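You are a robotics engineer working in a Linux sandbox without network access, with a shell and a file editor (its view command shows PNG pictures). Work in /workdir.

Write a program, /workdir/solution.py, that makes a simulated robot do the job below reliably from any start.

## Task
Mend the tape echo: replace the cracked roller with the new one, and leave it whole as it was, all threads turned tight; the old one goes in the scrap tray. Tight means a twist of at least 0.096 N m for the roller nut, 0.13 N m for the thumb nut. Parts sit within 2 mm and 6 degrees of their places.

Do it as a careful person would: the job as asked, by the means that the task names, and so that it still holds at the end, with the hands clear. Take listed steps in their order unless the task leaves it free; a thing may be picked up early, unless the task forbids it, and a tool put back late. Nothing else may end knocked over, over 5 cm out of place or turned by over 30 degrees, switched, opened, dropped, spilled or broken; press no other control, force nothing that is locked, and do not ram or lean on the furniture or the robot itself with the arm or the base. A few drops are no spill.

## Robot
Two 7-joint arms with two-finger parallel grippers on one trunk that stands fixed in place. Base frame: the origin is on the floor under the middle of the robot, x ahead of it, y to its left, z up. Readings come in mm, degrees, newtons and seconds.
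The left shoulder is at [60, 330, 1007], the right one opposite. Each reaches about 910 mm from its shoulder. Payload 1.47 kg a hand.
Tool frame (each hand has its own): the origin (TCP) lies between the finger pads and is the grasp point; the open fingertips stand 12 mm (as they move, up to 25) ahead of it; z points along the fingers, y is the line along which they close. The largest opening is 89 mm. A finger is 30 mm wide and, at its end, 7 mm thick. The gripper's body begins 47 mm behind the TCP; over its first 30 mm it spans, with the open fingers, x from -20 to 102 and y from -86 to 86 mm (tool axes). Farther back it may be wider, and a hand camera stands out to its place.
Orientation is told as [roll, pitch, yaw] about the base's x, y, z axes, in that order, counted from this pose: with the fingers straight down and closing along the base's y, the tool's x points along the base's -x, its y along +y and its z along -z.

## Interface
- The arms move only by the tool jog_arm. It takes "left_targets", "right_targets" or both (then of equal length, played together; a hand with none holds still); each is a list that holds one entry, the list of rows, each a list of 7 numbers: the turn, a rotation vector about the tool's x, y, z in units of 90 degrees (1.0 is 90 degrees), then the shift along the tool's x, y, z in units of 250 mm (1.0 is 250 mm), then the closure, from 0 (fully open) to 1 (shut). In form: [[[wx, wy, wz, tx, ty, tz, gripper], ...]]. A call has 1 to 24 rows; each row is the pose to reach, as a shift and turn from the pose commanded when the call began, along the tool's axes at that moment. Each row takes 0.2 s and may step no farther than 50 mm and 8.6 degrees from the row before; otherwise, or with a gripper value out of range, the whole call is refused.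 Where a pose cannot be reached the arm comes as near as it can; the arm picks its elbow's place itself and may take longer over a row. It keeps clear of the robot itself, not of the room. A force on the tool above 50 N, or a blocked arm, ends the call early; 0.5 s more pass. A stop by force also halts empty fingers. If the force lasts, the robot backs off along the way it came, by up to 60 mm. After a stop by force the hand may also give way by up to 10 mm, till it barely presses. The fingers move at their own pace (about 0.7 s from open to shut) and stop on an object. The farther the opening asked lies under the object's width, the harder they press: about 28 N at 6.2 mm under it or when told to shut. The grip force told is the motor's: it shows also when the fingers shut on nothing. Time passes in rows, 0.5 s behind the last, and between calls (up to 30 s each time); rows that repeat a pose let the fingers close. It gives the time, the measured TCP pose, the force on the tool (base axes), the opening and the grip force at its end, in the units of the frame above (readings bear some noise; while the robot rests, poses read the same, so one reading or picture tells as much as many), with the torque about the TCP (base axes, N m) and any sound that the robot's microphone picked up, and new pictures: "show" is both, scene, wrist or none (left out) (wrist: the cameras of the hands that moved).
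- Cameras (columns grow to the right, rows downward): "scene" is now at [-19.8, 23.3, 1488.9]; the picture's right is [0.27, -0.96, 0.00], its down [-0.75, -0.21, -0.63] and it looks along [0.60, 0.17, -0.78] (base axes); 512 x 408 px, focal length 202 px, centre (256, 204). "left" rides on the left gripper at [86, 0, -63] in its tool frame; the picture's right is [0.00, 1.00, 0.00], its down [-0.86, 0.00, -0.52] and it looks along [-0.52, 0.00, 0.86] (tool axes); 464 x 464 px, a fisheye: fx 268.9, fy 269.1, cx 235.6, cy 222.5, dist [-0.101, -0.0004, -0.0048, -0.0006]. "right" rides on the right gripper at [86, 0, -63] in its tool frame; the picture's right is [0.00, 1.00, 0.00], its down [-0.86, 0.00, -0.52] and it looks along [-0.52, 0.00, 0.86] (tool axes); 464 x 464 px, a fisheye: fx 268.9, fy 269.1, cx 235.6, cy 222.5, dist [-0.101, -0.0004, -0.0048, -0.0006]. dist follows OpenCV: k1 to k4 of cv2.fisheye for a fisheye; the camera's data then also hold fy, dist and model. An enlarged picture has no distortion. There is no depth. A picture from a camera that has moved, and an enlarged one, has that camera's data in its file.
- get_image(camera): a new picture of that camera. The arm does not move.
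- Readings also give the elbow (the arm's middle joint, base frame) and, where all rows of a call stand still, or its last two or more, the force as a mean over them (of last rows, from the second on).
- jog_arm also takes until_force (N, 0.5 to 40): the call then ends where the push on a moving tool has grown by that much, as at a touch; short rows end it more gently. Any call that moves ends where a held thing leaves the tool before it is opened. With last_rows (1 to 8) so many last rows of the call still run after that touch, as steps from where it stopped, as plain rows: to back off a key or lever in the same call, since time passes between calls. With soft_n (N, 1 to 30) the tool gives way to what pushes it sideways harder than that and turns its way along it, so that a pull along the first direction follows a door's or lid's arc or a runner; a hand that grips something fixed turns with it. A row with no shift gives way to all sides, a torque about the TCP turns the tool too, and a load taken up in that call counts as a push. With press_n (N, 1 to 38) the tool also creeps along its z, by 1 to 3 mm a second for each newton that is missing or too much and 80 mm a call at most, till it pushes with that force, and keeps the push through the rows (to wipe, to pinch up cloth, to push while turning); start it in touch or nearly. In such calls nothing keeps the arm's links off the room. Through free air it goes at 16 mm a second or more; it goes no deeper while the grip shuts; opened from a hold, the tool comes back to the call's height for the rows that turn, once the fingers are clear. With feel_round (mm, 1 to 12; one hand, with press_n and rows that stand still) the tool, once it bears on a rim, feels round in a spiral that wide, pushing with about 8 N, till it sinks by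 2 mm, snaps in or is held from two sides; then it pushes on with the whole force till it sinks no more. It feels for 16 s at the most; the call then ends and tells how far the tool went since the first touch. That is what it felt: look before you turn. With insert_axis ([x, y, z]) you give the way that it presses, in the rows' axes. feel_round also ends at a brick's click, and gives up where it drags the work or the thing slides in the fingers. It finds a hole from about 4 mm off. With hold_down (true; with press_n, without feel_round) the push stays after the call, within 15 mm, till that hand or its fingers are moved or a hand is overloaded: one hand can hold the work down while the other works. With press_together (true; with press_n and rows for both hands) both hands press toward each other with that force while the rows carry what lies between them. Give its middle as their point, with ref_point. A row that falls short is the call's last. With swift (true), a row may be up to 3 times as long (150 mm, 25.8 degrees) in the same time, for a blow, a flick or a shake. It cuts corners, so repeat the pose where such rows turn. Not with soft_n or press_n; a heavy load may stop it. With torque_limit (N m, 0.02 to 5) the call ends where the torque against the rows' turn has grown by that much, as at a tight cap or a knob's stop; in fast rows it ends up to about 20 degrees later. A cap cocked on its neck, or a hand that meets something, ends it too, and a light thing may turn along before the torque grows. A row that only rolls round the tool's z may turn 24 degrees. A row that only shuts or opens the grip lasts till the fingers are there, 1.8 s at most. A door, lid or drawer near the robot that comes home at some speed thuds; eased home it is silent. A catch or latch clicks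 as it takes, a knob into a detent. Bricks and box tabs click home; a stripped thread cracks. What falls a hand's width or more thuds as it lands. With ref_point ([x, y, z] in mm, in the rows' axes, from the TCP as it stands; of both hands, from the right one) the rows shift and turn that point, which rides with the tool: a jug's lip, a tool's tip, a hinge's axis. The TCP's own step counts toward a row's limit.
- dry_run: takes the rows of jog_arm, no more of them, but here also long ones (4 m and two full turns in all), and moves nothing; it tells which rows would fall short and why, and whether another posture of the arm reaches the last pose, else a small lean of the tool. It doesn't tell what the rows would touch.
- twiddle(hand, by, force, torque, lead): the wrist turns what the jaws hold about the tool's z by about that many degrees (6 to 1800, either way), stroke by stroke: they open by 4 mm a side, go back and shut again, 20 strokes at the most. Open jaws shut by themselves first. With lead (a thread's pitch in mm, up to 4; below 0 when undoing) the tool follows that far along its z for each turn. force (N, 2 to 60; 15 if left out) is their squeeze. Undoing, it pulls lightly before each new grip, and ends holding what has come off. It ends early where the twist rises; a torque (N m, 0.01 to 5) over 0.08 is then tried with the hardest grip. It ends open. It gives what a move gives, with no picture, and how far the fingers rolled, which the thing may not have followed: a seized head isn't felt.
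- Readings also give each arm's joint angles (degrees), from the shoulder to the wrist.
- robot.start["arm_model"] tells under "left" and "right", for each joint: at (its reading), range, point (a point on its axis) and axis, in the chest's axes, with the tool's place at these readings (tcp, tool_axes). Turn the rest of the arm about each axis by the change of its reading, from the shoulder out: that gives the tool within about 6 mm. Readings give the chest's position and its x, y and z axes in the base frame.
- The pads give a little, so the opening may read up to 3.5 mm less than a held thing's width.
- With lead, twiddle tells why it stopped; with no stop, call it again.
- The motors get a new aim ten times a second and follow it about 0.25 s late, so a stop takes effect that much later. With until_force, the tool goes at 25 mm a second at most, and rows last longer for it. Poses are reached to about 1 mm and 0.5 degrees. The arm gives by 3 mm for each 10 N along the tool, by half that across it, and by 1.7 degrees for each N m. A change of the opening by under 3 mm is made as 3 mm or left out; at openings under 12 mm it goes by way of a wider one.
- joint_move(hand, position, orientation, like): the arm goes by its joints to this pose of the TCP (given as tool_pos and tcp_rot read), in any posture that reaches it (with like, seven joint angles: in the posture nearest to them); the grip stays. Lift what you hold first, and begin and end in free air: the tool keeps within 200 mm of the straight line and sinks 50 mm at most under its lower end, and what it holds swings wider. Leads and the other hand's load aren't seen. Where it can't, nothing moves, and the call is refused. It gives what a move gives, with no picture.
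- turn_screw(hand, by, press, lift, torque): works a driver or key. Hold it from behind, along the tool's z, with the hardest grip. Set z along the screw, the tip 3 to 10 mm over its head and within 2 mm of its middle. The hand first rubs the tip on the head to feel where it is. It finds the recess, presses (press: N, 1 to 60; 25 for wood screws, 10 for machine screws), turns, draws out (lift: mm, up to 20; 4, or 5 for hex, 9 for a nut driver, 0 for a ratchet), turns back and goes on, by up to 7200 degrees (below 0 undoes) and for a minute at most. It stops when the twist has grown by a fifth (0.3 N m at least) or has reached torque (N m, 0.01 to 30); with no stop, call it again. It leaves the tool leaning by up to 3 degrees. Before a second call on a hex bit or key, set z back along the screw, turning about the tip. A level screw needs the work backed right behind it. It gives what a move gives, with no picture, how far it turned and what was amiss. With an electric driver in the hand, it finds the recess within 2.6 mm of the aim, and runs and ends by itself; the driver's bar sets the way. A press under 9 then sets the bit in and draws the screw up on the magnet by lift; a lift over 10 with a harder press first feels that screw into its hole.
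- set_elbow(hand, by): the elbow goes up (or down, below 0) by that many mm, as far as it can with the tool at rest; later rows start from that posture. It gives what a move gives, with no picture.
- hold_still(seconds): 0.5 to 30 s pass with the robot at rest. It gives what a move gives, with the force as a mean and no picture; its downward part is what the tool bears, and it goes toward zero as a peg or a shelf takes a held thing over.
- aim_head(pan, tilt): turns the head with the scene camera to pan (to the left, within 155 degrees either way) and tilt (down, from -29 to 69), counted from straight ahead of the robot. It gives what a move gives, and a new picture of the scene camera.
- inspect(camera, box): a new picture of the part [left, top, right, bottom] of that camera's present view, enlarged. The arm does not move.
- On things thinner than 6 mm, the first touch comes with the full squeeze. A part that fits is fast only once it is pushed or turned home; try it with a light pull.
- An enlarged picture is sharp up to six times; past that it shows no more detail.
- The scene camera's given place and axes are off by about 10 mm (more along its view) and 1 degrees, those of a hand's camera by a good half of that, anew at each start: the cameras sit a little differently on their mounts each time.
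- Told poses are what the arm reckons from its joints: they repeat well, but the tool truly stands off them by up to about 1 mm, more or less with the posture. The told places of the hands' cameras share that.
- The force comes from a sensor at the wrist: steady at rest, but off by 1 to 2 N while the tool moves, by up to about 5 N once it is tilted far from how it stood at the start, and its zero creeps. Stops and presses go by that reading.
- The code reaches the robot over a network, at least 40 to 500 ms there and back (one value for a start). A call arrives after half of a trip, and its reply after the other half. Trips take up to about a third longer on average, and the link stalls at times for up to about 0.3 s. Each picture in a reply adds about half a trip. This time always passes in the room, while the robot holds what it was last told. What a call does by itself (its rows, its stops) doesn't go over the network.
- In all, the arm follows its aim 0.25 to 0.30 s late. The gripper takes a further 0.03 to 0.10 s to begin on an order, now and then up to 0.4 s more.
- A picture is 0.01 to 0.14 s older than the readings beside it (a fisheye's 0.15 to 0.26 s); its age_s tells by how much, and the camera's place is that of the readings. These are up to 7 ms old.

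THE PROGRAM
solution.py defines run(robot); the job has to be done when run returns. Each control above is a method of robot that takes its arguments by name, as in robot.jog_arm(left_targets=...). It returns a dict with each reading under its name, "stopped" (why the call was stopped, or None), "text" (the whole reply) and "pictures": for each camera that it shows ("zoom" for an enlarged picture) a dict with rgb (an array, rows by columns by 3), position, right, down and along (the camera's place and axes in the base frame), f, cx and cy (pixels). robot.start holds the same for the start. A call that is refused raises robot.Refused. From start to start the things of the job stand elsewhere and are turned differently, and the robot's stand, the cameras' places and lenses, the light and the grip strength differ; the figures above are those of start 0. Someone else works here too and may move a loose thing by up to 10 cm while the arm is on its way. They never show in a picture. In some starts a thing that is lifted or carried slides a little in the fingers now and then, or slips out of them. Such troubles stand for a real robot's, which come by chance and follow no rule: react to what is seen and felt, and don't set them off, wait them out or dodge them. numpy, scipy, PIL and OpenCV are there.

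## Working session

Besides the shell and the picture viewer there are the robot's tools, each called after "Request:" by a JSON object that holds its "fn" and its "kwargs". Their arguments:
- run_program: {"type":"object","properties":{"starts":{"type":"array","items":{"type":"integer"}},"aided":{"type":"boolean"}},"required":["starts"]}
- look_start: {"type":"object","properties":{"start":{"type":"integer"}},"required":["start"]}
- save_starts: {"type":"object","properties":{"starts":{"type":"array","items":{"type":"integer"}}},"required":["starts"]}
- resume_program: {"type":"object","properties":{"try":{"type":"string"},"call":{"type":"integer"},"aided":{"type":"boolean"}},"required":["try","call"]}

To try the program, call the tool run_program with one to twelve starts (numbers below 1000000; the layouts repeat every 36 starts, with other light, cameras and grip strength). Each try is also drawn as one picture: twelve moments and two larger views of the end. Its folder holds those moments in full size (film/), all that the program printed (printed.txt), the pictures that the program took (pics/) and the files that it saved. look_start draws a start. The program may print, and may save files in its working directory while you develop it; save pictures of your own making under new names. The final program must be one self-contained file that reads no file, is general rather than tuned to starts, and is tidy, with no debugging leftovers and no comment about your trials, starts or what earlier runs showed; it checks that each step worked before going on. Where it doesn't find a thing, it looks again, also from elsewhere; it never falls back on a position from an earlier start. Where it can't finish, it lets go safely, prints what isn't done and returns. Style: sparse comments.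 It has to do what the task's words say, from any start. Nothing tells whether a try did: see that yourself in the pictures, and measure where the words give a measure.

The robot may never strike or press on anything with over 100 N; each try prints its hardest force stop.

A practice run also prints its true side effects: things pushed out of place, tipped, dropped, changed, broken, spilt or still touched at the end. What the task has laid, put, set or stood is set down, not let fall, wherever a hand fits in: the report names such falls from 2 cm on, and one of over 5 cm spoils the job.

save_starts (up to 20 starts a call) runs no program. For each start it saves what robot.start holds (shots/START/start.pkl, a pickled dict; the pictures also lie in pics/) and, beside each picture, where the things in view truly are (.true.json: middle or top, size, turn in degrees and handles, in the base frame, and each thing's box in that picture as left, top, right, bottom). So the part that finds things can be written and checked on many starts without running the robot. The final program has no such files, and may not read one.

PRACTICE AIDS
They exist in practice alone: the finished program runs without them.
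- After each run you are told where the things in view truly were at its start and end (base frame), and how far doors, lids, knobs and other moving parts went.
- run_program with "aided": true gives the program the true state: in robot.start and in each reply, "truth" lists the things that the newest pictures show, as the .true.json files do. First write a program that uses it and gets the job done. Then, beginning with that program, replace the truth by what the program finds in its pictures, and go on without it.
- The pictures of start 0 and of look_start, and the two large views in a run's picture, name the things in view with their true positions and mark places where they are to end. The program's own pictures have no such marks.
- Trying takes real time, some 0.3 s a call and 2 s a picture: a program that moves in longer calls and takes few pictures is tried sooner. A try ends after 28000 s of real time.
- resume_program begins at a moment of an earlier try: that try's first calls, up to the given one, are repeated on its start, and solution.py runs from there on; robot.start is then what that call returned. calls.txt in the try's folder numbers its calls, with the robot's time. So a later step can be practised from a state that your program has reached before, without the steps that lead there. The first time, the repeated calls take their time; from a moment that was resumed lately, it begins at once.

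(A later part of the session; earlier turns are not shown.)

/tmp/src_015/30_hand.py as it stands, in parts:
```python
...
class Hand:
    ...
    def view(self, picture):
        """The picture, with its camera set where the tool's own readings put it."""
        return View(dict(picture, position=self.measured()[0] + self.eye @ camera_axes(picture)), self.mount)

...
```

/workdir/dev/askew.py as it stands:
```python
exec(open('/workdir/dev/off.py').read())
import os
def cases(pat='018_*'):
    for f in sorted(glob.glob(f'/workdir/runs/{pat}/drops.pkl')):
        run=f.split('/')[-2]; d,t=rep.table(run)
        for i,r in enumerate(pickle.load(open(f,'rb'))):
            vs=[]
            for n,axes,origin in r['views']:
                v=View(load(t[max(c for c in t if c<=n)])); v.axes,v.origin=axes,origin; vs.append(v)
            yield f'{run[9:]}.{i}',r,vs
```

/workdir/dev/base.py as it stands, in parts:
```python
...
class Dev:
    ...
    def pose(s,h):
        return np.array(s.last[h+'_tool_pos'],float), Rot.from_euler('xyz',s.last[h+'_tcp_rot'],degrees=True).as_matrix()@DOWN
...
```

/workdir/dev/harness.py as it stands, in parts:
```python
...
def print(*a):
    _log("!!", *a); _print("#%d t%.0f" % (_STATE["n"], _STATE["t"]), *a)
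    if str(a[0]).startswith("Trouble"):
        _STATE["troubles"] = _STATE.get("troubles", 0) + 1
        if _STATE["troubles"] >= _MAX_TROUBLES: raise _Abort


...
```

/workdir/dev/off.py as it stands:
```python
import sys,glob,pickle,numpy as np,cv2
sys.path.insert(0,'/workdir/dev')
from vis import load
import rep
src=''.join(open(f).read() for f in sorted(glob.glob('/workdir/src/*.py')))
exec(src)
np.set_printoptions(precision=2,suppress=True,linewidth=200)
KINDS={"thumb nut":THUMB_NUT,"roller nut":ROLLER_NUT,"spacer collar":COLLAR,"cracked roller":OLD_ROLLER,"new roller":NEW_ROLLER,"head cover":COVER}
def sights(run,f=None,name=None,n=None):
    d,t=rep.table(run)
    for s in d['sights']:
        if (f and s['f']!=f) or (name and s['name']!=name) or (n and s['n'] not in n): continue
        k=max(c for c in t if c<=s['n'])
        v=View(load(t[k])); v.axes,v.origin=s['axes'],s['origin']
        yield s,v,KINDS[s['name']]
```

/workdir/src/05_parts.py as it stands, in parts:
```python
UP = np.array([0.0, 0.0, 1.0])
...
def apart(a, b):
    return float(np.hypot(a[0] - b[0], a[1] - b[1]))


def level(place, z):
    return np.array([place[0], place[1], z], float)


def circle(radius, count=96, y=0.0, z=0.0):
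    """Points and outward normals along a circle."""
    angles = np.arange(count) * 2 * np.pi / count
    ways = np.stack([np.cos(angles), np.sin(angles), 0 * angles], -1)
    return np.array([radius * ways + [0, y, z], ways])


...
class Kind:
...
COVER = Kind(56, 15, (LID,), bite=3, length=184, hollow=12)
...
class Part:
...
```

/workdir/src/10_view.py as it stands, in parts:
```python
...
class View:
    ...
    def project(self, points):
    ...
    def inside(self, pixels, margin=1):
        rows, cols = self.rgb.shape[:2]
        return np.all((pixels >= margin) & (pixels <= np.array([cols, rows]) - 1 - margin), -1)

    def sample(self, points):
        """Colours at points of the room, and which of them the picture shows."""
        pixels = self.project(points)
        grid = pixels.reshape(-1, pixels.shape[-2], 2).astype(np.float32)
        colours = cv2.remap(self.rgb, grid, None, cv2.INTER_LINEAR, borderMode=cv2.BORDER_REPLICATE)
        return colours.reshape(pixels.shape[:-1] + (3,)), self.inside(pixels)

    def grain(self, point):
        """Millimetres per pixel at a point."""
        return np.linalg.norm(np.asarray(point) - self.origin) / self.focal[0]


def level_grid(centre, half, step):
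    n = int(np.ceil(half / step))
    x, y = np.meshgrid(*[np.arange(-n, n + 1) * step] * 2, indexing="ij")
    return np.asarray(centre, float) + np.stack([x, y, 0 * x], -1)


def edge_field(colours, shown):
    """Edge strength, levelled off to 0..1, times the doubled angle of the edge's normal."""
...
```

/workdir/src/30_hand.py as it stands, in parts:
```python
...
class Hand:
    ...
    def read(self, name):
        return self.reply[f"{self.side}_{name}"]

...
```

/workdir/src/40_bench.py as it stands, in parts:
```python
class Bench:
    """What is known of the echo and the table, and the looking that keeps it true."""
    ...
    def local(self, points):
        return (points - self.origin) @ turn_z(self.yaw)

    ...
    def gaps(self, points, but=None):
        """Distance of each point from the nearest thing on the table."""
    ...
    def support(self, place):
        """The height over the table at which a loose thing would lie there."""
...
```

View /tmp/m.png

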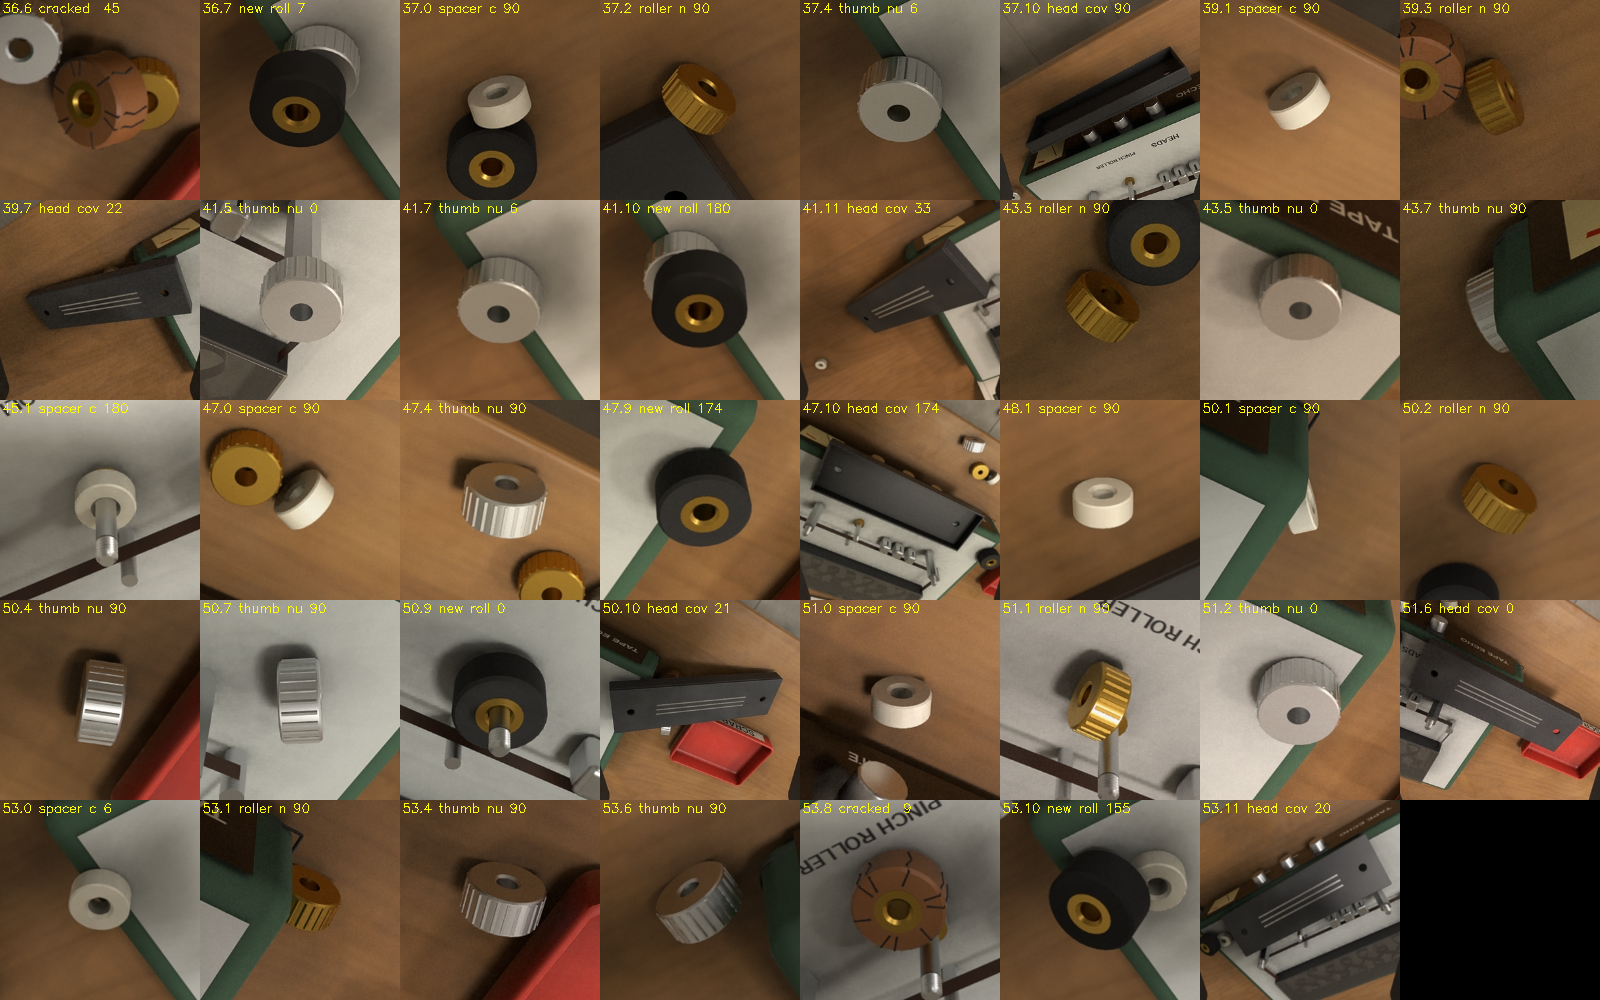

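```bash
cd /workdir
cat > dev/pose.py <<'E'
def solid_edges(kind):
    """Points and steps along the edges that show of a part, from its middle; a round one has its y toward the eye."""
    if kind.length:
        points, normals = kind.edges[0][:, ::3] + [[kind.height / 2 * UP], [0 * UP]]
        return np.array([points, np.cross(UP, normals)])
    radius, half = kind.width / 2 - 0.3, kind.height / 2
    points, normals = np.hstack([circle(radius, 24, z=half), circle(kind.bore, 12, z=half), circle(radius, 24, z=-half)[:, 1:12]])
    sides = [((x, 0, z), UP) for x in (-radius, radius) for z in np.linspace(-half, half, 6)[1:-1]]
    return np.hstack([[points, np.cross(UP, normals)], np.swapaxes(sides, 0, 1)])


def pose_axes(poses):
    return (Rotation.from_rotvec(poses[..., 3:] * [1, 1, 0], degrees=True)
            * Rotation.from_rotvec(poses[..., 3:] * UP, degrees=True)).as_matrix()


def unit(v):
    return v / (np.linalg.norm(v, axis=-1, keepdims=True) + 1e-9)


class Tracing:
    def __init__(self, view, centre, half, step):
        grid = level_grid(centre, half, step)
        self.field = edge_field(*view.sample(grid))
        self.origin, self.corner, self.step = view.origin, grid[0, 0] - view.origin, step

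    def scores(self, kind, poses):
        rays, axes = poses[:, :3] - self.origin, pose_axes(poses).swapaxes(1, 2)
        if not kind.length:
            z = -axes[:, 2] * np.sign((axes[:, 2] * rays).sum(1))[:, None]
            x = unit(np.cross(z, rays))
            axes = np.stack([x, np.cross(z, x), z], 1)
        points, steps = np.float32(solid_edges(kind))[:, None] @ np.float32(axes)
        points += rays[:, None]
        points /= points[..., 2:]
        steps = (steps - steps[..., 2:] * points) @ np.complex64([1, 1j, 0])
        cells = np.clip(np.rint((points * self.corner[2] - self.corner)[..., :2] / self.step), 0, len(self.field) - 1).astype(int)
        weights = np.abs(steps) + 1e-6
        return -((self.field[cells[..., 0], cells[..., 1]] * steps.conj() ** 2).real / weights).sum(1) / weights.sum(1)


def evolve(views, kind, poses, spread, steps, half, keep=40, brood=30, rounds=6):
    random, centre = np.random.default_rng(0), poses[:, :3].mean(0)
    for step in steps:
        tracings = [Tracing(view, centre, half, step) for view in views]
        for _ in range(rounds):
            poses = np.vstack([poses, *(poses + random.normal(size=(brood, *poses.shape)) * spread * step * random.random((brood, len(poses), 1)))])
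            scores = np.mean([tracing.scores(kind, poses) for tracing in tracings], 0)
            best = np.argsort(-scores)[:keep]
            poses, scores = poses[best], scores[best]
    return scores[0], poses[0]
E
cat > /tmp/a.py <<'E'
exec(open('/workdir/dev/askew.py').read())
import time
Kind.bore=property(lambda k: 7.0 if k.width==27 else 3.3)
exec(open('/workdir/dev/pose.py').read())
for tag,r,vs in cases():
    t=r['truth']
    if t is None or t['tilt']!=90 or 'cover' in r['name'] or t['centre'][2]<700: continue
    k=KINDS[r['name']]; c=np.array(t['centre']); t0=time.time()
    z=r['origin'][2]+(56 if c[2]>790 else 0)+k.width/2
    centre=level(r['drop'],z)
    if np.abs(c-centre)[:2].max()>110: print(tag,'outside'); continue
    out=[]
    for step in (1.0,1.5):
        tr=Tracing(vs[0],centre,130,step); g=level_grid(centre,110,2*step).reshape(-1,3)
        P=[];S=[]
        for d in 90*circle(1,24)[1][:12]:
            p=np.hstack([g,np.tile(d,(len(g),1))]); P.append(p); S.append(tr.scores(k,p))
        P,S=np.vstack(P),np.hstack(S); o=np.argsort(-S)[:3000]; found=[]
        for i in o:
            if all(apart(P[i],P[j])>10 for j in found): found.append(i)
            if len(found)==12: break
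        rank=next((n for n,i in enumerate(found) if apart(P[i],c)<7),None)
        out.append((rank, rank is not None and round(float(S[found[rank]]),2),[round(float(S[i]),2) for i in found[:4]]))
    print(tag,r['name'],out,round(time.time()-t0,1))
E
python3 /tmp/a.py
```

```text
37.0 spacer collar [(0, 0.78, [0.78, 0.76, 0.66, 0.65]), (0, 0.73, [0.73, 0.67, 0.61, 0.59])] 0.9
37.2 outside
39.1 outside
39.3 outside
43.3 roller nut [(9, 0.56, [0.66, 0.63, 0.62, 0.62]), (11, 0.53, [0.62, 0.58, 0.58, 0.57])] 0.8
43.7 thumb nut [(0, 0.64, [0.64, 0.61, 0.61, 0.6]), (0, 0.62, [0.62, 0.61, 0.6, 0.59])] 0.8
47.0 spacer collar [(4, 0.68, [0.79, 0.74, 0.71, 0.68]), (4, 0.57, [0.76, 0.65, 0.6, 0.58])] 0.8
47.4 thumb nut [(0, 0.83, [0.83, 0.64, 0.63, 0.63]), (0, 0.78, [0.78, 0.58, 0.56, 0.55])] 0.8
48.1 outside
50.1 spacer collar [(0, 0.75, [0.75, 0.66, 0.66, 0.65]), (0, 0.69, [0.69, 0.64, 0.63, 0.63])] 0.8
50.2 outside
50.4 thumb nut [(0, 0.76, [0.76, 0.64, 0.64, 0.62]), (0, 0.74, [0.74, 0.61, 0.59, 0.58])] 0.8
50.7 thumb nut [(None, False, [0.75, 0.74, 0.71, 0.71]), (None, False, [0.69, 0.69, 0.68, 0.65])] 0.8
51.0 spacer collar [(3, 0.62, [0.67, 0.66, 0.66, 0.62]), (8, 0.54, [0.68, 0.63, 0.58, 0.57])] 0.8
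51.1 roller nut [(None, False, [0.7, 0.7, 0.67, 0.67]), (None, False, [0.63, 0.62, 0.61, 0.61])] 0.8
53.1 roller nut [(None, False, [0.66, 0.66, 0.65, 0.65]), (None, False, [0.63, 0.6, 0.59, 0.59])] 0.8
53.4 thumb nut [(8, 0.59, [0.65, 0.64, 0.63, 0.62]), (8, 0.57, [0.6, 0.6, 0.6, 0.6])] 0.8
53.6 thumb nut [(0, 0.85, [0.85, 0.68, 0.63, 0.62]), (0, 0.73, [0.73, 0.66, 0.6, 0.6])] 0.8
```

```bash
cd /workdir && cat >> dev/askew.py <<'E'
def bench(r):
    b=Bench.__new__(Bench); b.origin,b.yaw,b.tray,b.tray_yaw=r['origin'],0.0,r['tray'],0.0
    kinds=lambda n: KINDS[n.replace('left ','').replace('right ','')]
    b.parts=[Part(n,kinds(n),p,0,np.array(p)) for n,p in r['parts']]
    return b
E
cat > /tmp/a.py <<'E'
exec(open('/workdir/dev/askew.py').read())
import time
Kind.bore=property(lambda k: 7.0 if k.width==27 else 3.3)
exec(open('/workdir/dev/pose.py').read())
for tag,r,vs in cases():
    t=r['truth']
    if t is None or t['tilt']!=90 or 'cover' in r['name'] or t['centre'][2]<700: continue
    k=KINDS[r['name']]; c=np.array(t['centre']); t0=time.time(); b=bench(r)
    z=r['origin'][2]+(56 if c[2]>790 else 0)+k.width/2
    centre=level(r['drop'],z)
    if np.abs(c-centre)[:2].max()>110:
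        if not vs[0].inside(vs[0].project(c[None]),20)[0]: print(tag,'outside'); continue
    step=1.0
    tr=Tracing(vs[0],centre,190,step); g=level_grid(centre,170,2*step).reshape(-1,3)
    g=g[b.gaps(g)>2]
    P=[];S=[]
    for d in 90*circle(1,24)[1][:12]:
        p=np.hstack([g,np.tile(d,(len(g),1))]); P.append(p); S.append(tr.scores(k,p))
    P,S=np.vstack(P),np.hstack(S); o=np.argsort(-S)[:3000]; found=[]
    for i in o:
        if all(apart(P[i],P[j])>10 for j in found) and abs(b.support(P[i,:3])+r['origin'][2]+k.width/2-z)<3: found.append(i)
        if len(found)==12: break
    rank=next((n for n,i in enumerate(found) if apart(P[i],c)<7),None)
    ref=[evolve([vs[0]],k,P[i][None],np.array([1.5,1.5,0,8,8,0]),(0.6,),30,keep=8,brood=20,rounds=5) for i in found]
    ref.sort(key=lambda x:-x[0]); r2=next((n for n,x in enumerate(ref) if apart(x[1],c)<7),None)
    print(tag,r['name'],rank,r2,r2 is not None and round(float(ref[r2][0]),2),[(round(float(s),2),*np.rint(b.local(p[:3])[:2]).astype(int).tolist()) for s,p in ref[:4]],round(time.time()-t0,1))
E
python3 /tmp/a.py
```

```text
37.0 spacer collar 0 0 0.79 [(0.79, -23, -235), (0.78, -67, -51), (0.69, 91, -152), (0.68, 29, -152)] 1.1
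37.2 roller nut 0 0 0.77 [(0.77, -90, -312), (0.72, -66, -52), (0.65, -65, -70), (0.55, 25, -161)] 1.0
39.1 outside
39.3 outside
43.3 roller nut 1 8 0.64 [(0.7, -66, -53), (0.69, 104, -153), (0.68, 63, -152), (0.68, 41, -152)] 1.1
43.7 thumb nut 0 0 0.75 [(0.75, -41, -162), (0.69, -65, -53), (0.58, -16, -161), (0.55, -97, -301)] 1.1
47.0 spacer collar 0 0 0.92 [(0.92, -115, 106), (0.66, -65, -50), (0.65, -62, 112), (0.64, -62, 130)] 0.9
47.4 thumb nut 0 0 0.92 [(0.92, -138, 52), (0.68, -158, 120), (0.64, -225, -49), (0.62, -53, -160)] 0.9
48.1 outside
50.1 spacer collar 0 0 0.83 [(0.83, -33, 162), (0.73, 11, 151), (0.72, 77, 150), (0.71, 107, 151)] 1.0
50.2 outside
50.4 thumb nut 0 0 0.9 [(0.9, 21, 198), (0.68, 100, 150), (0.66, 83, 150), (0.66, 31, 202)] 1.1
50.7 thumb nut None None False [(0.76, -49, 34), (0.75, -48, -17), (0.75, -48, -29), (0.73, -49, 42)] 1.3
51.0 spacer collar 2 4 0.71 [(0.74, -46, 154), (0.72, -61, -93), (0.72, -147, 49), (0.71, -147, 66)] 0.9
51.1 roller nut None None False [(0.76, -59, 112), (0.75, 4, 83), (0.74, -60, 86), (0.73, -59, 99)] 1.3
53.1 roller nut 0 4 0.61 [(0.73, 71, 152), (0.72, 99, 152), (0.71, -41, 151), (0.65, -70, 51)] 1.1
53.4 thumb nut 0 0 0.66 [(0.66, -12, 208), (0.65, -70, 56), (0.62, 136, 153), (0.61, 125, 153)] 1.1
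53.6 thumb nut 0 0 0.91 [(0.91, -62, -170), (0.62, 103, -151), (0.59, 94, -161), (0.57, 82, -161)] 1.0
```

```bash
cd /workdir && python3 - <<'E'
s=open('dev/pose.py').read()
s=s.replace('''        weights = np.abs(steps) + 1e-6
        return -((self.field[cells[..., 0], cells[..., 1]] * steps.conj() ** 2).real / weights).sum(1) / weights.sum(1)
''','''        weights = np.abs(steps) + 1e-6
        ways = (steps / weights) ** 2
        ways = weights * (ways - BAL * np.average(ways, 1, weights)[:, None])
        return -(self.field[cells[..., 0], cells[..., 1]] * ways.conj()).real.sum(1) / (ways * (steps / weights).conj() ** 2).real.sum(1)
''')
s='BAL=1\n'+s
open('dev/pose.py','w').write(s)
E
python3 /tmp/a.py | grep -v outside
```

```text
37.0 spacer collar 0 0 0.75 [(0.75, -23, -236), (0.71, -67, -51), (0.57, -156, -298), (0.52, -161, -66)] 1.3
37.2 roller nut 0 0 0.77 [(0.77, -90, -312), (0.63, -68, -52), (0.6, -6, -236), (0.6, -157, -302)] 1.2
43.3 roller nut 1 1 0.59 [(0.62, -66, -53), (0.59, -97, -214), (0.58, -156, -300), (0.56, -162, -64)] 1.2
43.7 thumb nut 0 0 0.62 [(0.62, -42, -161), (0.58, -67, -52), (0.44, -16, -161), (0.36, -162, -70)] 1.2
47.0 spacer collar 0 0 0.92 [(0.92, -115, 106), (0.66, -64, -50), (0.56, -158, 158), (0.55, -159, 140)] 1.1
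47.4 thumb nut 0 0 0.94 [(0.94, -138, 52), (0.61, -38, -157), (0.54, -164, 31), (0.53, -138, 41)] 1.0
50.1 spacer collar 0 0 0.77 [(0.77, -32, 162), (0.7, -161, 89), (0.61, -158, 188), (0.6, -159, 199)] 1.2
50.4 thumb nut 0 0 0.88 [(0.88, 21, 198), (0.58, 31, 202), (0.57, 14, 194), (0.46, 6, 161)] 1.2
50.7 thumb nut 1 0 0.72 [(0.72, -22, 99), (0.62, -49, 121), (0.57, -14, 91), (0.53, 8, 69)] 1.4
51.0 spacer collar 1 0 0.86 [(0.86, -85, 41), (0.68, -63, 53), (0.66, -63, -52), (0.63, -157, 95)] 1.0
51.1 roller nut 0 0 0.68 [(0.68, -11, -34), (0.62, -49, 116), (0.62, -50, -125), (0.53, 12, 77)] 1.5
53.1 roller nut 0 0 0.6 [(0.6, -45, 167), (0.49, -100, 190), (0.44, -71, 51), (0.43, -60, 159)] 1.1
53.4 thumb nut 0 0 0.71 [(0.71, -11, 208), (0.49, -28, 164), (0.49, -165, 73), (0.43, -191, 109)] 1.1
53.6 thumb nut 0 0 0.87 [(0.87, -62, -169), (0.75, -60, -175), (0.48, -49, -168), (0.44, -48, -177)] 1.2
```

```bash
cd /workdir && cat > /tmp/b.py <<'E'
exec(open('/workdir/dev/askew.py').read())
import time
Kind.bore=property(lambda k: 7.0 if k.width==27 else 3.3)
exec(open('/workdir/dev/pose.py').read())
rng=np.random.default_rng(1)
def show(v,k,pose,h):
    c=pose[:3]; p=v.project(c[None])[0]; h=h/v.grain(c); M=np.array([[100/h,0,100-p[0]*100/h],[0,100/h,100-p[1]*100/h]])
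    im=cv2.warpAffine(v.rgb,M,(200,200)).astype(np.uint8)[...,::-1].copy(); A=pose_axes(pose)
    pts=solid_edges(k)[0] if k.length else np.vstack([circle(k.width/2,30,z=z)[0] for z in (-k.height/2,k.height/2)])
    for q in v.project(c+pts@A.T): cv2.circle(im,tuple(np.rint(M@[*q,1]).astype(int).tolist()),0,(0,255,0),-1)
    return im
def sheet(ims,n=8):
    while len(ims)%n: ims.append(0*ims[0])
    cv2.imwrite('/tmp/m.png',np.vstack([np.hstack(ims[i:i+n]) for i in range(0,len(ims),n)]))
if __name__=='__main__':
  ims=[]
  for tag,r,vs in cases():
    t=r['truth']
    if t is None or len(vs)<5 or 'cover' in r['name']: continue
    k=KINDS[r['name']]; c=np.array(t['centre']); t0=time.time(); out=[]
    for pair in ((1,2),(1,3),(1,2,3)):
        tilts=np.vstack([a*circle(1,12)[1] for a in (30,60,90)])
        seeds=np.hstack([np.tile(c+rng.normal(size=3)*3,(36,1)),tilts])
        s,p=evolve([vs[i] for i in pair],k,seeds,np.array([3,3,3,12,12,0]),(1.2,0.5),40)
        tilt=np.degrees(np.arccos(abs(pose_axes(p)[2,2])))
        out.append('%.2f e%.1f t%2.0f'%(s,np.linalg.norm(p[:3]-c),tilt))
    print(tag,r['name'][:9],t['tilt'],' | '.join(out),round(time.time()-t0,1))
E
python3 /tmp/b.py
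```

```text
36.6 cracked r 45 0.76 e0.7 t48 | 0.71 e0.4 t46 | 0.73 e0.2 t48 0.5
36.7 new rolle 7 0.87 e1.1 t 7 | 0.89 e1.2 t 9 | 0.89 e1.2 t 6 0.4
37.0 spacer co 90 0.85 e1.4 t86 | 0.70 e3.8 t59 | 0.77 e1.5 t85 0.4
37.2 roller nu 90 0.80 e0.9 t86 | 0.73 e0.7 t87 | 0.72 e1.1 t89 0.5
37.4 thumb nut 6 0.91 e0.1 t 3 | 0.92 e0.4 t 2 | 0.91 e0.3 t 2 0.5
39.1 spacer co 90 0.74 e2.3 t78 | 0.62 e3.0 t63 | 0.73 e0.9 t86 0.5
39.3 roller nu 90 0.75 e2.0 t86 | 0.71 e1.7 t90 | 0.69 e1.7 t87 0.5
41.5 thumb nut 0 0.82 e0.5 t 3 | 0.78 e0.1 t 2 | 0.80 e0.3 t 0 0.4
41.7 thumb nut 6 0.87 e0.3 t 2 | 0.90 e0.9 t 4 | 0.88 e0.9 t 2 0.4
41.10 new rolle 180 0.86 e1.2 t 3 | 0.91 e0.8 t 3 | 0.89 e0.6 t 1 0.5
43.3 roller nu 90 0.73 e2.0 t87 | 0.79 e2.3 t89 | 0.74 e2.0 t89 0.4
43.5 thumb nut 0 0.87 e1.3 t 3 | 0.87 e0.8 t 5 | 0.86 e1.1 t 4 0.4
43.7 thumb nut 90 0.33 e5.4 t61 | 0.44 e4.3 t77 | 0.34 e5.3 t60 0.4
45.1 spacer co 180 0.53 e1.2 t 6 | 0.45 e8.6 t48 | 0.38 e9.5 t61 0.5
47.0 spacer co 90 0.70 e3.4 t69 | 0.54 e2.0 t40 | 0.67 e2.4 t81 0.5
47.4 thumb nut 90 0.80 e2.9 t90 | 0.79 e1.4 t88 | 0.75 e1.6 t88 0.4
47.9 new rolle 174 0.93 e1.0 t 8 | 0.89 e1.5 t 8 | 0.91 e1.2 t 7 0.4
48.1 spacer co 90 0.89 e1.3 t90 | 0.61 e2.1 t29 | 0.80 e1.6 t88 0.4
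50.1 spacer co 90 0.41 e6.4 t85 | 0.77 e1.8 t86 | 0.52 e2.1 t88 0.4
50.2 roller nu 90 0.82 e0.5 t89 | 0.82 e0.9 t88 | 0.78 e0.7 t88 0.4
50.4 thumb nut 90 0.79 e1.5 t90 | 0.90 e1.4 t90 | 0.82 e1.5 t89 0.4
50.7 thumb nut 90 0.63 e10.2 t85 | 0.72 e8.4 t90 | 0.60 e0.3 t88 0.5
50.9 new rolle 0 0.83 e0.7 t 1 | 0.78 e0.7 t 6 | 0.80 e0.8 t 2 0.5
51.0 spacer co 90 0.70 e1.7 t90 | 0.46 e4.5 t46 | 0.50 e1.8 t87 0.5
51.1 roller nu 90 0.54 e10.1 t57 | 0.67 e0.5 t90 | 0.65 e0.4 t89 0.5
51.2 thumb nut 0 0.90 e0.3 t 1 | 0.84 e0.3 t 3 | 0.86 e0.3 t 2 0.5
53.0 spacer co 6 0.90 e0.7 t 3 | 0.90 e0.6 t 4 | 0.88 e0.6 t 2 0.5
53.1 roller nu 90 0.35 e2.4 t90 | 0.69 e1.3 t90 | 0.49 e1.5 t89 0.5
53.4 thumb nut 90 0.79 e1.3 t89 | 0.75 e1.0 t88 | 0.76 e0.9 t88 0.5
53.6 thumb nut 90 0.54 e8.5 t62 | 0.70 e1.1 t87 | 0.54 e1.1 t89 0.4
53.8 cracked r 9 0.60 e0.6 t15 | 0.46 e11.6 t53 | 0.61 e0.6 t11 0.4
53.10 new rolle 155 0.82 e0.6 t25 | 0.83 e0.4 t25 | 0.82 e0.6 t25 0.4
```

```bash
cd /workdir && cat > /tmp/c.py <<'E'
exec(open('/tmp/b.py').read().split("if __name__")[0])
ims=[]
for tag,r,vs in cases():
    t=r['truth']
    if 'cover' not in r['name']: continue
    k=COVER; t0=time.time(); centre=level(r['drop'],r['origin'][2]+50)
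    for trial in range(2):
        seeds=np.r_[centre,0,0,0]+rng.uniform(-1,1,(1500,6))*[80,80,45,35,20,40]
        s,p=evolve([vs[0]],k,seeds,np.array([3,3,3,2,3,2]),(4,2.5,1.5,0.8),220,keep=150,brood=10,rounds=6)
        ims.append(show(vs[0],k,p,130)); cv2.putText(ims[-1],'%s %.2f'%(tag,s),(2,12),0,0.42,(0,255,255),1)
        out=''
        if len(vs)==5:
            s2,p2=evolve(vs[1:],k,p[None],np.array([3,3,3,2,3,2]),(3,1.5,0.7),130)
            out=(round(float(s2),2),p2[:3]-t['centre'],p2[3:])
        print(tag,t and t['tilt'],round(float(s),2),t and p[:3]-t['centre'],p[3:],out,round(time.time()-t0,1))
sheet(ims)
E
python3 /tmp/c.py
```

```text
36.8 None 35359.42 None [-51.73  14.78  31.31]  0.8
36.8 None 45323.35 None [-33.81 -67.87 -50.07]  1.4
37.10 90 8620.2 [155.31  83.    58.  ] [-31.06  50.6   24.55] (4460.84, array([119.67,  88.12,  53.56]), array([-22.69,  67.1 ,  24.8 ])) 1.5
37.10 90 48345.19 [140.76 -66.    90.27] [36.85 30.51 -0.47] (30047.25, array([ 95.55, -71.52,  87.55]), array([56.15, 42.33,  0.39])) 3.0
39.7 22 55918.44 [  5.45 -14.59   8.44] [47.73 48.96 -5.42] (70601.11, array([ 25.19, -17.43,  -2.41]), array([ 43.83,  32.26, -15.93])) 1.5
39.7 22 9253.3 [ 22.2  -27.58 -14.52] [38.08 55.6  -3.45] (32251.06, array([ 23.25, -22.24, -23.33]), array([36.34, 75.47, -4.54])) 3.1
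41.11 33 72606.97 [ 36.96 -51.38 -49.49] [43.99 45.79  0.12] (6745.63, array([ 53.31, -50.11, -55.45]), array([44.99, 51.73, -4.96])) 1.5
41.11 33 45098.57 [ 22.69 -34.54 -65.37] [47.17 49.61 12.07] (4282.19, array([ 30.67, -20.34, -74.51]), array([48.82, 59.89,  6.56])) 3.1
43.11 None 18606.51 None [47.16 42.03 -6.27]  0.6
43.11 None 11221.84 None [48.74 35.36 -5.45]  1.3
45.9 None 19013.02 None [-35.52  45.42 -16.44]  0.6
45.9 None 85990.84 None [49.45 46.3  -3.4 ]  1.2
47.10 174 31287.99 [ 90.56 -78.63  25.76] [29.65 54.15 23.97] (16094.58, array([ 77.09, -72.54,  15.18]), array([26.21, 40.64, 30.88])) 1.6
47.10 174 118408.69 [130.57  42.12 -43.29] [40.44 63.03 39.91] (134657.27, array([132.53,  40.87, -47.87]), array([39.32, 48.81, 41.59])) 3.1
48.7 None 85269.47 None [40.07 56.64 10.34]  0.7
48.7 None 152607.09 None [50.   43.71 -7.91]  1.4
50.10 21 33636.68 [91.69 63.4   4.47] [-36.5   42.47  -5.03] (3894.27, array([78.87, 63.39,  7.97]), array([-36.31,  44.23,  -1.12])) 1.5
50.10 21 27188.52 [82.75 29.21 -2.1 ] [-44.02  43.92  -3.49] (7571.34, array([88.69, 34.24, 11.09]), array([-35.29,  49.17,  13.36])) 3.2
51.6 0 22835.38 [61.44 63.68 13.14] [-25.8   45.35  -2.81] (74091.24, array([ 56.67, 100.86,  11.19]), array([-28.56,  56.86,   9.86])) 1.5
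51.6 0 30251.6 [70.42 39.46 -4.41] [-35.14  42.71 -26.29] (2828.02, array([53.47, 40.58, -0.08]), array([-40.47,  50.22, -43.32])) 3.1
52.6 None 11462.22 None [-26.05  47.6   -1.5 ]  0.8
52.6 None 19825.6 None [-30.69  43.09   8.89]  1.4
53.11 20 16239.56 [ 57.71 -76.7   11.06] [30.39 44.82 -2.  ] (36087.55, array([ 64.57, -85.59,  14.97]), array([33.97, 49.18, -0.84])) 1.5
53.11 20 6351.99 [60.2  29.3   6.64] [43.86 51.86 11.57] (1722.03, array([64.7 , 38.12,  8.35]), array([47.82, 59.16, 14.84])) 3.1
```

View /tmp/m.png

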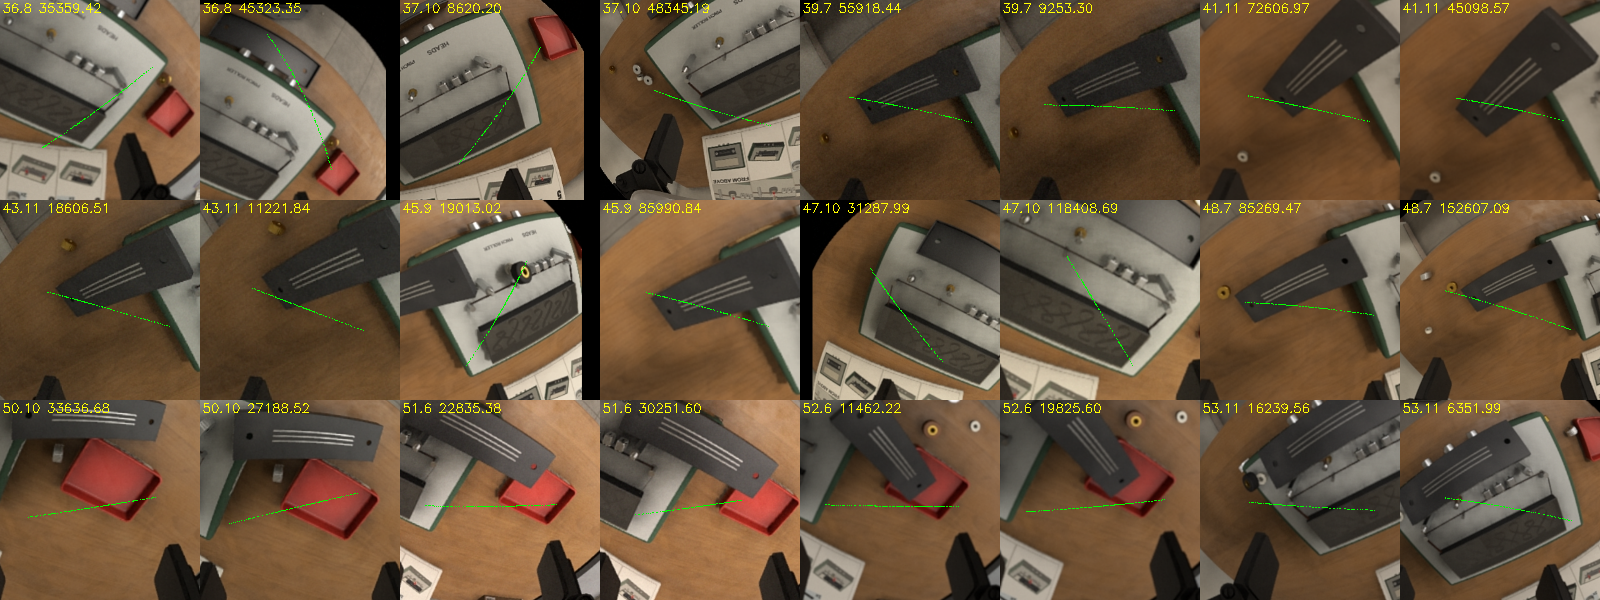

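```bash
cd /workdir && python3 - <<'E'
s=open('dev/pose.py').read()
s=s.replace("/ (ways * (steps / weights).conj() ** 2).real.sum(1)","/ weights.sum(1)").replace('BAL=1','BAL=0.7')
open('dev/pose.py','w').write(s)
E
python3 /tmp/c.py | cut -c1-170; python3 /tmp/a.py | grep -v outside | cut -c1-100
```

```text
36.8 None 0.33 None [ -2.4  -10.05  -0.66]  0.8
36.8 None 0.38 None [28.86 -8.64  4.5 ]  1.4
37.10 90 0.3 [  7.94 -70.4  -33.25] [32.84  2.66 -4.72] (0.13, array([ 36.72, -64.23, -22.77]), array([ 20.86, -34.05,   6.74])) 1.4
37.10 90 0.39 [161.11   5.57  80.88] [-0.36 -1.46  0.24] (0.13, array([132.58,   7.23,  20.99]), array([ 2.19, -1.98,  4.14])) 2.9
39.7 22 0.61 [-0.68 -1.95 -1.21] [21.5  -1.45 -4.83] (0.63, array([-0.65, -1.8 , -0.98]), array([21.92, -1.06, -4.78])) 1.3
39.7 22 0.61 [-1.04 -1.74  1.06] [22.3  -1.19 -4.41] (0.63, array([-0.65, -1.86, -1.01]), array([21.94, -0.78, -4.71])) 2.8
41.11 33 0.75 [-0.91 -0.25 -1.77] [31.96  3.63 16.01] (0.62, array([-0.68, -0.27, -0.62]), array([32.54,  4.33, 16.15])) 1.4
41.11 33 0.76 [-1.05 -0.3  -2.08] [31.4   5.35 16.3 ] (0.62, array([-0.67, -0.3 , -0.82]), array([32.59,  4.12, 16.12])) 2.9
43.11 None 0.59 None [27.81  2.66  1.97]  0.6
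43.11 None 0.61 None [26.36  1.4   1.12]  1.4
45.9 None 0.66 None [29.25 -2.01  0.14]  0.6
45.9 None 0.66 None [30.84 -0.67  0.81]  1.2
47.10 174 0.4 [73.39 58.86 14.22] [-42.13   1.66 -20.54] (0.15, array([87.68, 81.83, 24.27]), array([-46.99,   2.46,  -3.56])) 1.6
47.10 174 0.37 [114.75 -21.52  48.45] [-0.23 -7.71 -0.19] (0.16, array([ 87.32, -16.04,  18.44]), array([14.69, -4.32,  3.62])) 2.9
48.7 None 0.71 None [20.82  0.58  2.19]  0.7
48.7 None 0.71 None [20.    1.07  1.96]  1.3
50.10 21 0.66 [-0.3   0.27 -0.37] [-19.79  -2.84  22.86] (0.66, array([-0.25,  0.32, -0.13]), array([-20.46,  -1.05,  22.6 ])) 1.4
50.10 21 0.66 [ 0.37  0.02 -3.05] [-19.01  -1.8   22.98] (0.66, array([-0.39,  0.35, -0.28]), array([-20.69,  -0.64,  22.32])) 2.9
51.6 0 0.61 [ 1.17 -0.9  -2.57] [2.59 0.23 0.55] (0.6, array([0.53, 0.02, 0.56]), array([-0.05, -1.33, -0.44])) 1.4
51.6 0 0.61 [ 1.75 -0.36 -2.5 ] [ 2.67 -4.02 -0.06] (0.6, array([ 0.3 , -0.16,  0.84]), array([-0.04, -0.54, -0.27])) 2.9
52.6 None 0.68 None [-19.67   0.33 -23.76]  0.6
52.6 None 0.69 None [-20.8   -0.98 -23.55]  1.2
53.11 20 0.37 [90.75 19.48 43.06] [ 5.45 -3.21  2.06] (0.19, array([69.33,  9.98, 15.36]), array([ 3.  , -8.77,  2.27])) 1.4
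53.11 20 0.6 [ 0.09 -1.69 -1.12] [  2.06 -21.68   1.26] (0.59, array([-0.16, -0.77, -0.92]), array([  0.44, -19.52,   1.8 ])) 2.9
37.0 spacer collar 0 0 0.66 [(0.66, -22, -235), (0.56, -66, -51), (0.44, -192, -92), (0.44, -67, -69
37.2 roller nut 0 0 0.72 [(0.72, -90, -312), (0.52, -162, -280), (0.49, -68, -52), (0.47, -6, -236)]
43.3 roller nut 0 0 0.55 [(0.55, -97, -214), (0.49, -66, -54), (0.44, -156, -300), (0.42, -66, -70)]
43.7 thumb nut 0 1 0.46 [(0.47, -67, -53), (0.46, -42, -161), (0.38, -16, -161), (0.32, -97, -302)] 
47.0 spacer collar 0 0 0.71 [(0.71, -115, 106), (0.65, -65, -50), (0.44, -158, 50), (0.44, -159, 158
47.4 thumb nut 0 0 0.72 [(0.72, -138, 52), (0.48, -158, 120), (0.47, -37, -157), (0.44, -133, 43)] 0
50.1 spacer collar 0 0 0.59 [(0.59, -33, 162), (0.47, -157, 204), (0.46, -157, 184), (0.42, -38, 151
50.4 thumb nut 0 0 0.66 [(0.66, 21, 198), (0.45, -68, 54), (0.45, 31, 202), (0.44, 14, 195)] 1.1
50.7 thumb nut 1 0 0.55 [(0.55, -22, 100), (0.49, -49, 121), (0.46, -49, 34), (0.45, -48, -17)] 1.4
51.0 spacer collar 0 0 0.63 [(0.63, -87, 41), (0.51, -64, 53), (0.49, -63, -53), (0.47, -157, 95)] 0
51.1 roller nut 0 0 0.54 [(0.54, -11, -34), (0.49, -49, -125), (0.46, -49, 116), (0.42, 6, 63)] 1.4
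53.1 roller nut 0 0 0.46 [(0.46, -45, 167), (0.4, -29, 162), (0.33, -61, 159), (0.32, -158, 184)] 1.
53.4 thumb nut 0 0 0.6 [(0.6, -12, 208), (0.45, -70, 56), (0.38, -28, 164), (0.38, -166, 202)] 1.0
53.6 thumb nut 0 0 0.67 [(0.67, -62, -169), (0.52, -60, -175), (0.39, -49, -168), (0.36, -70, -73)] 
```

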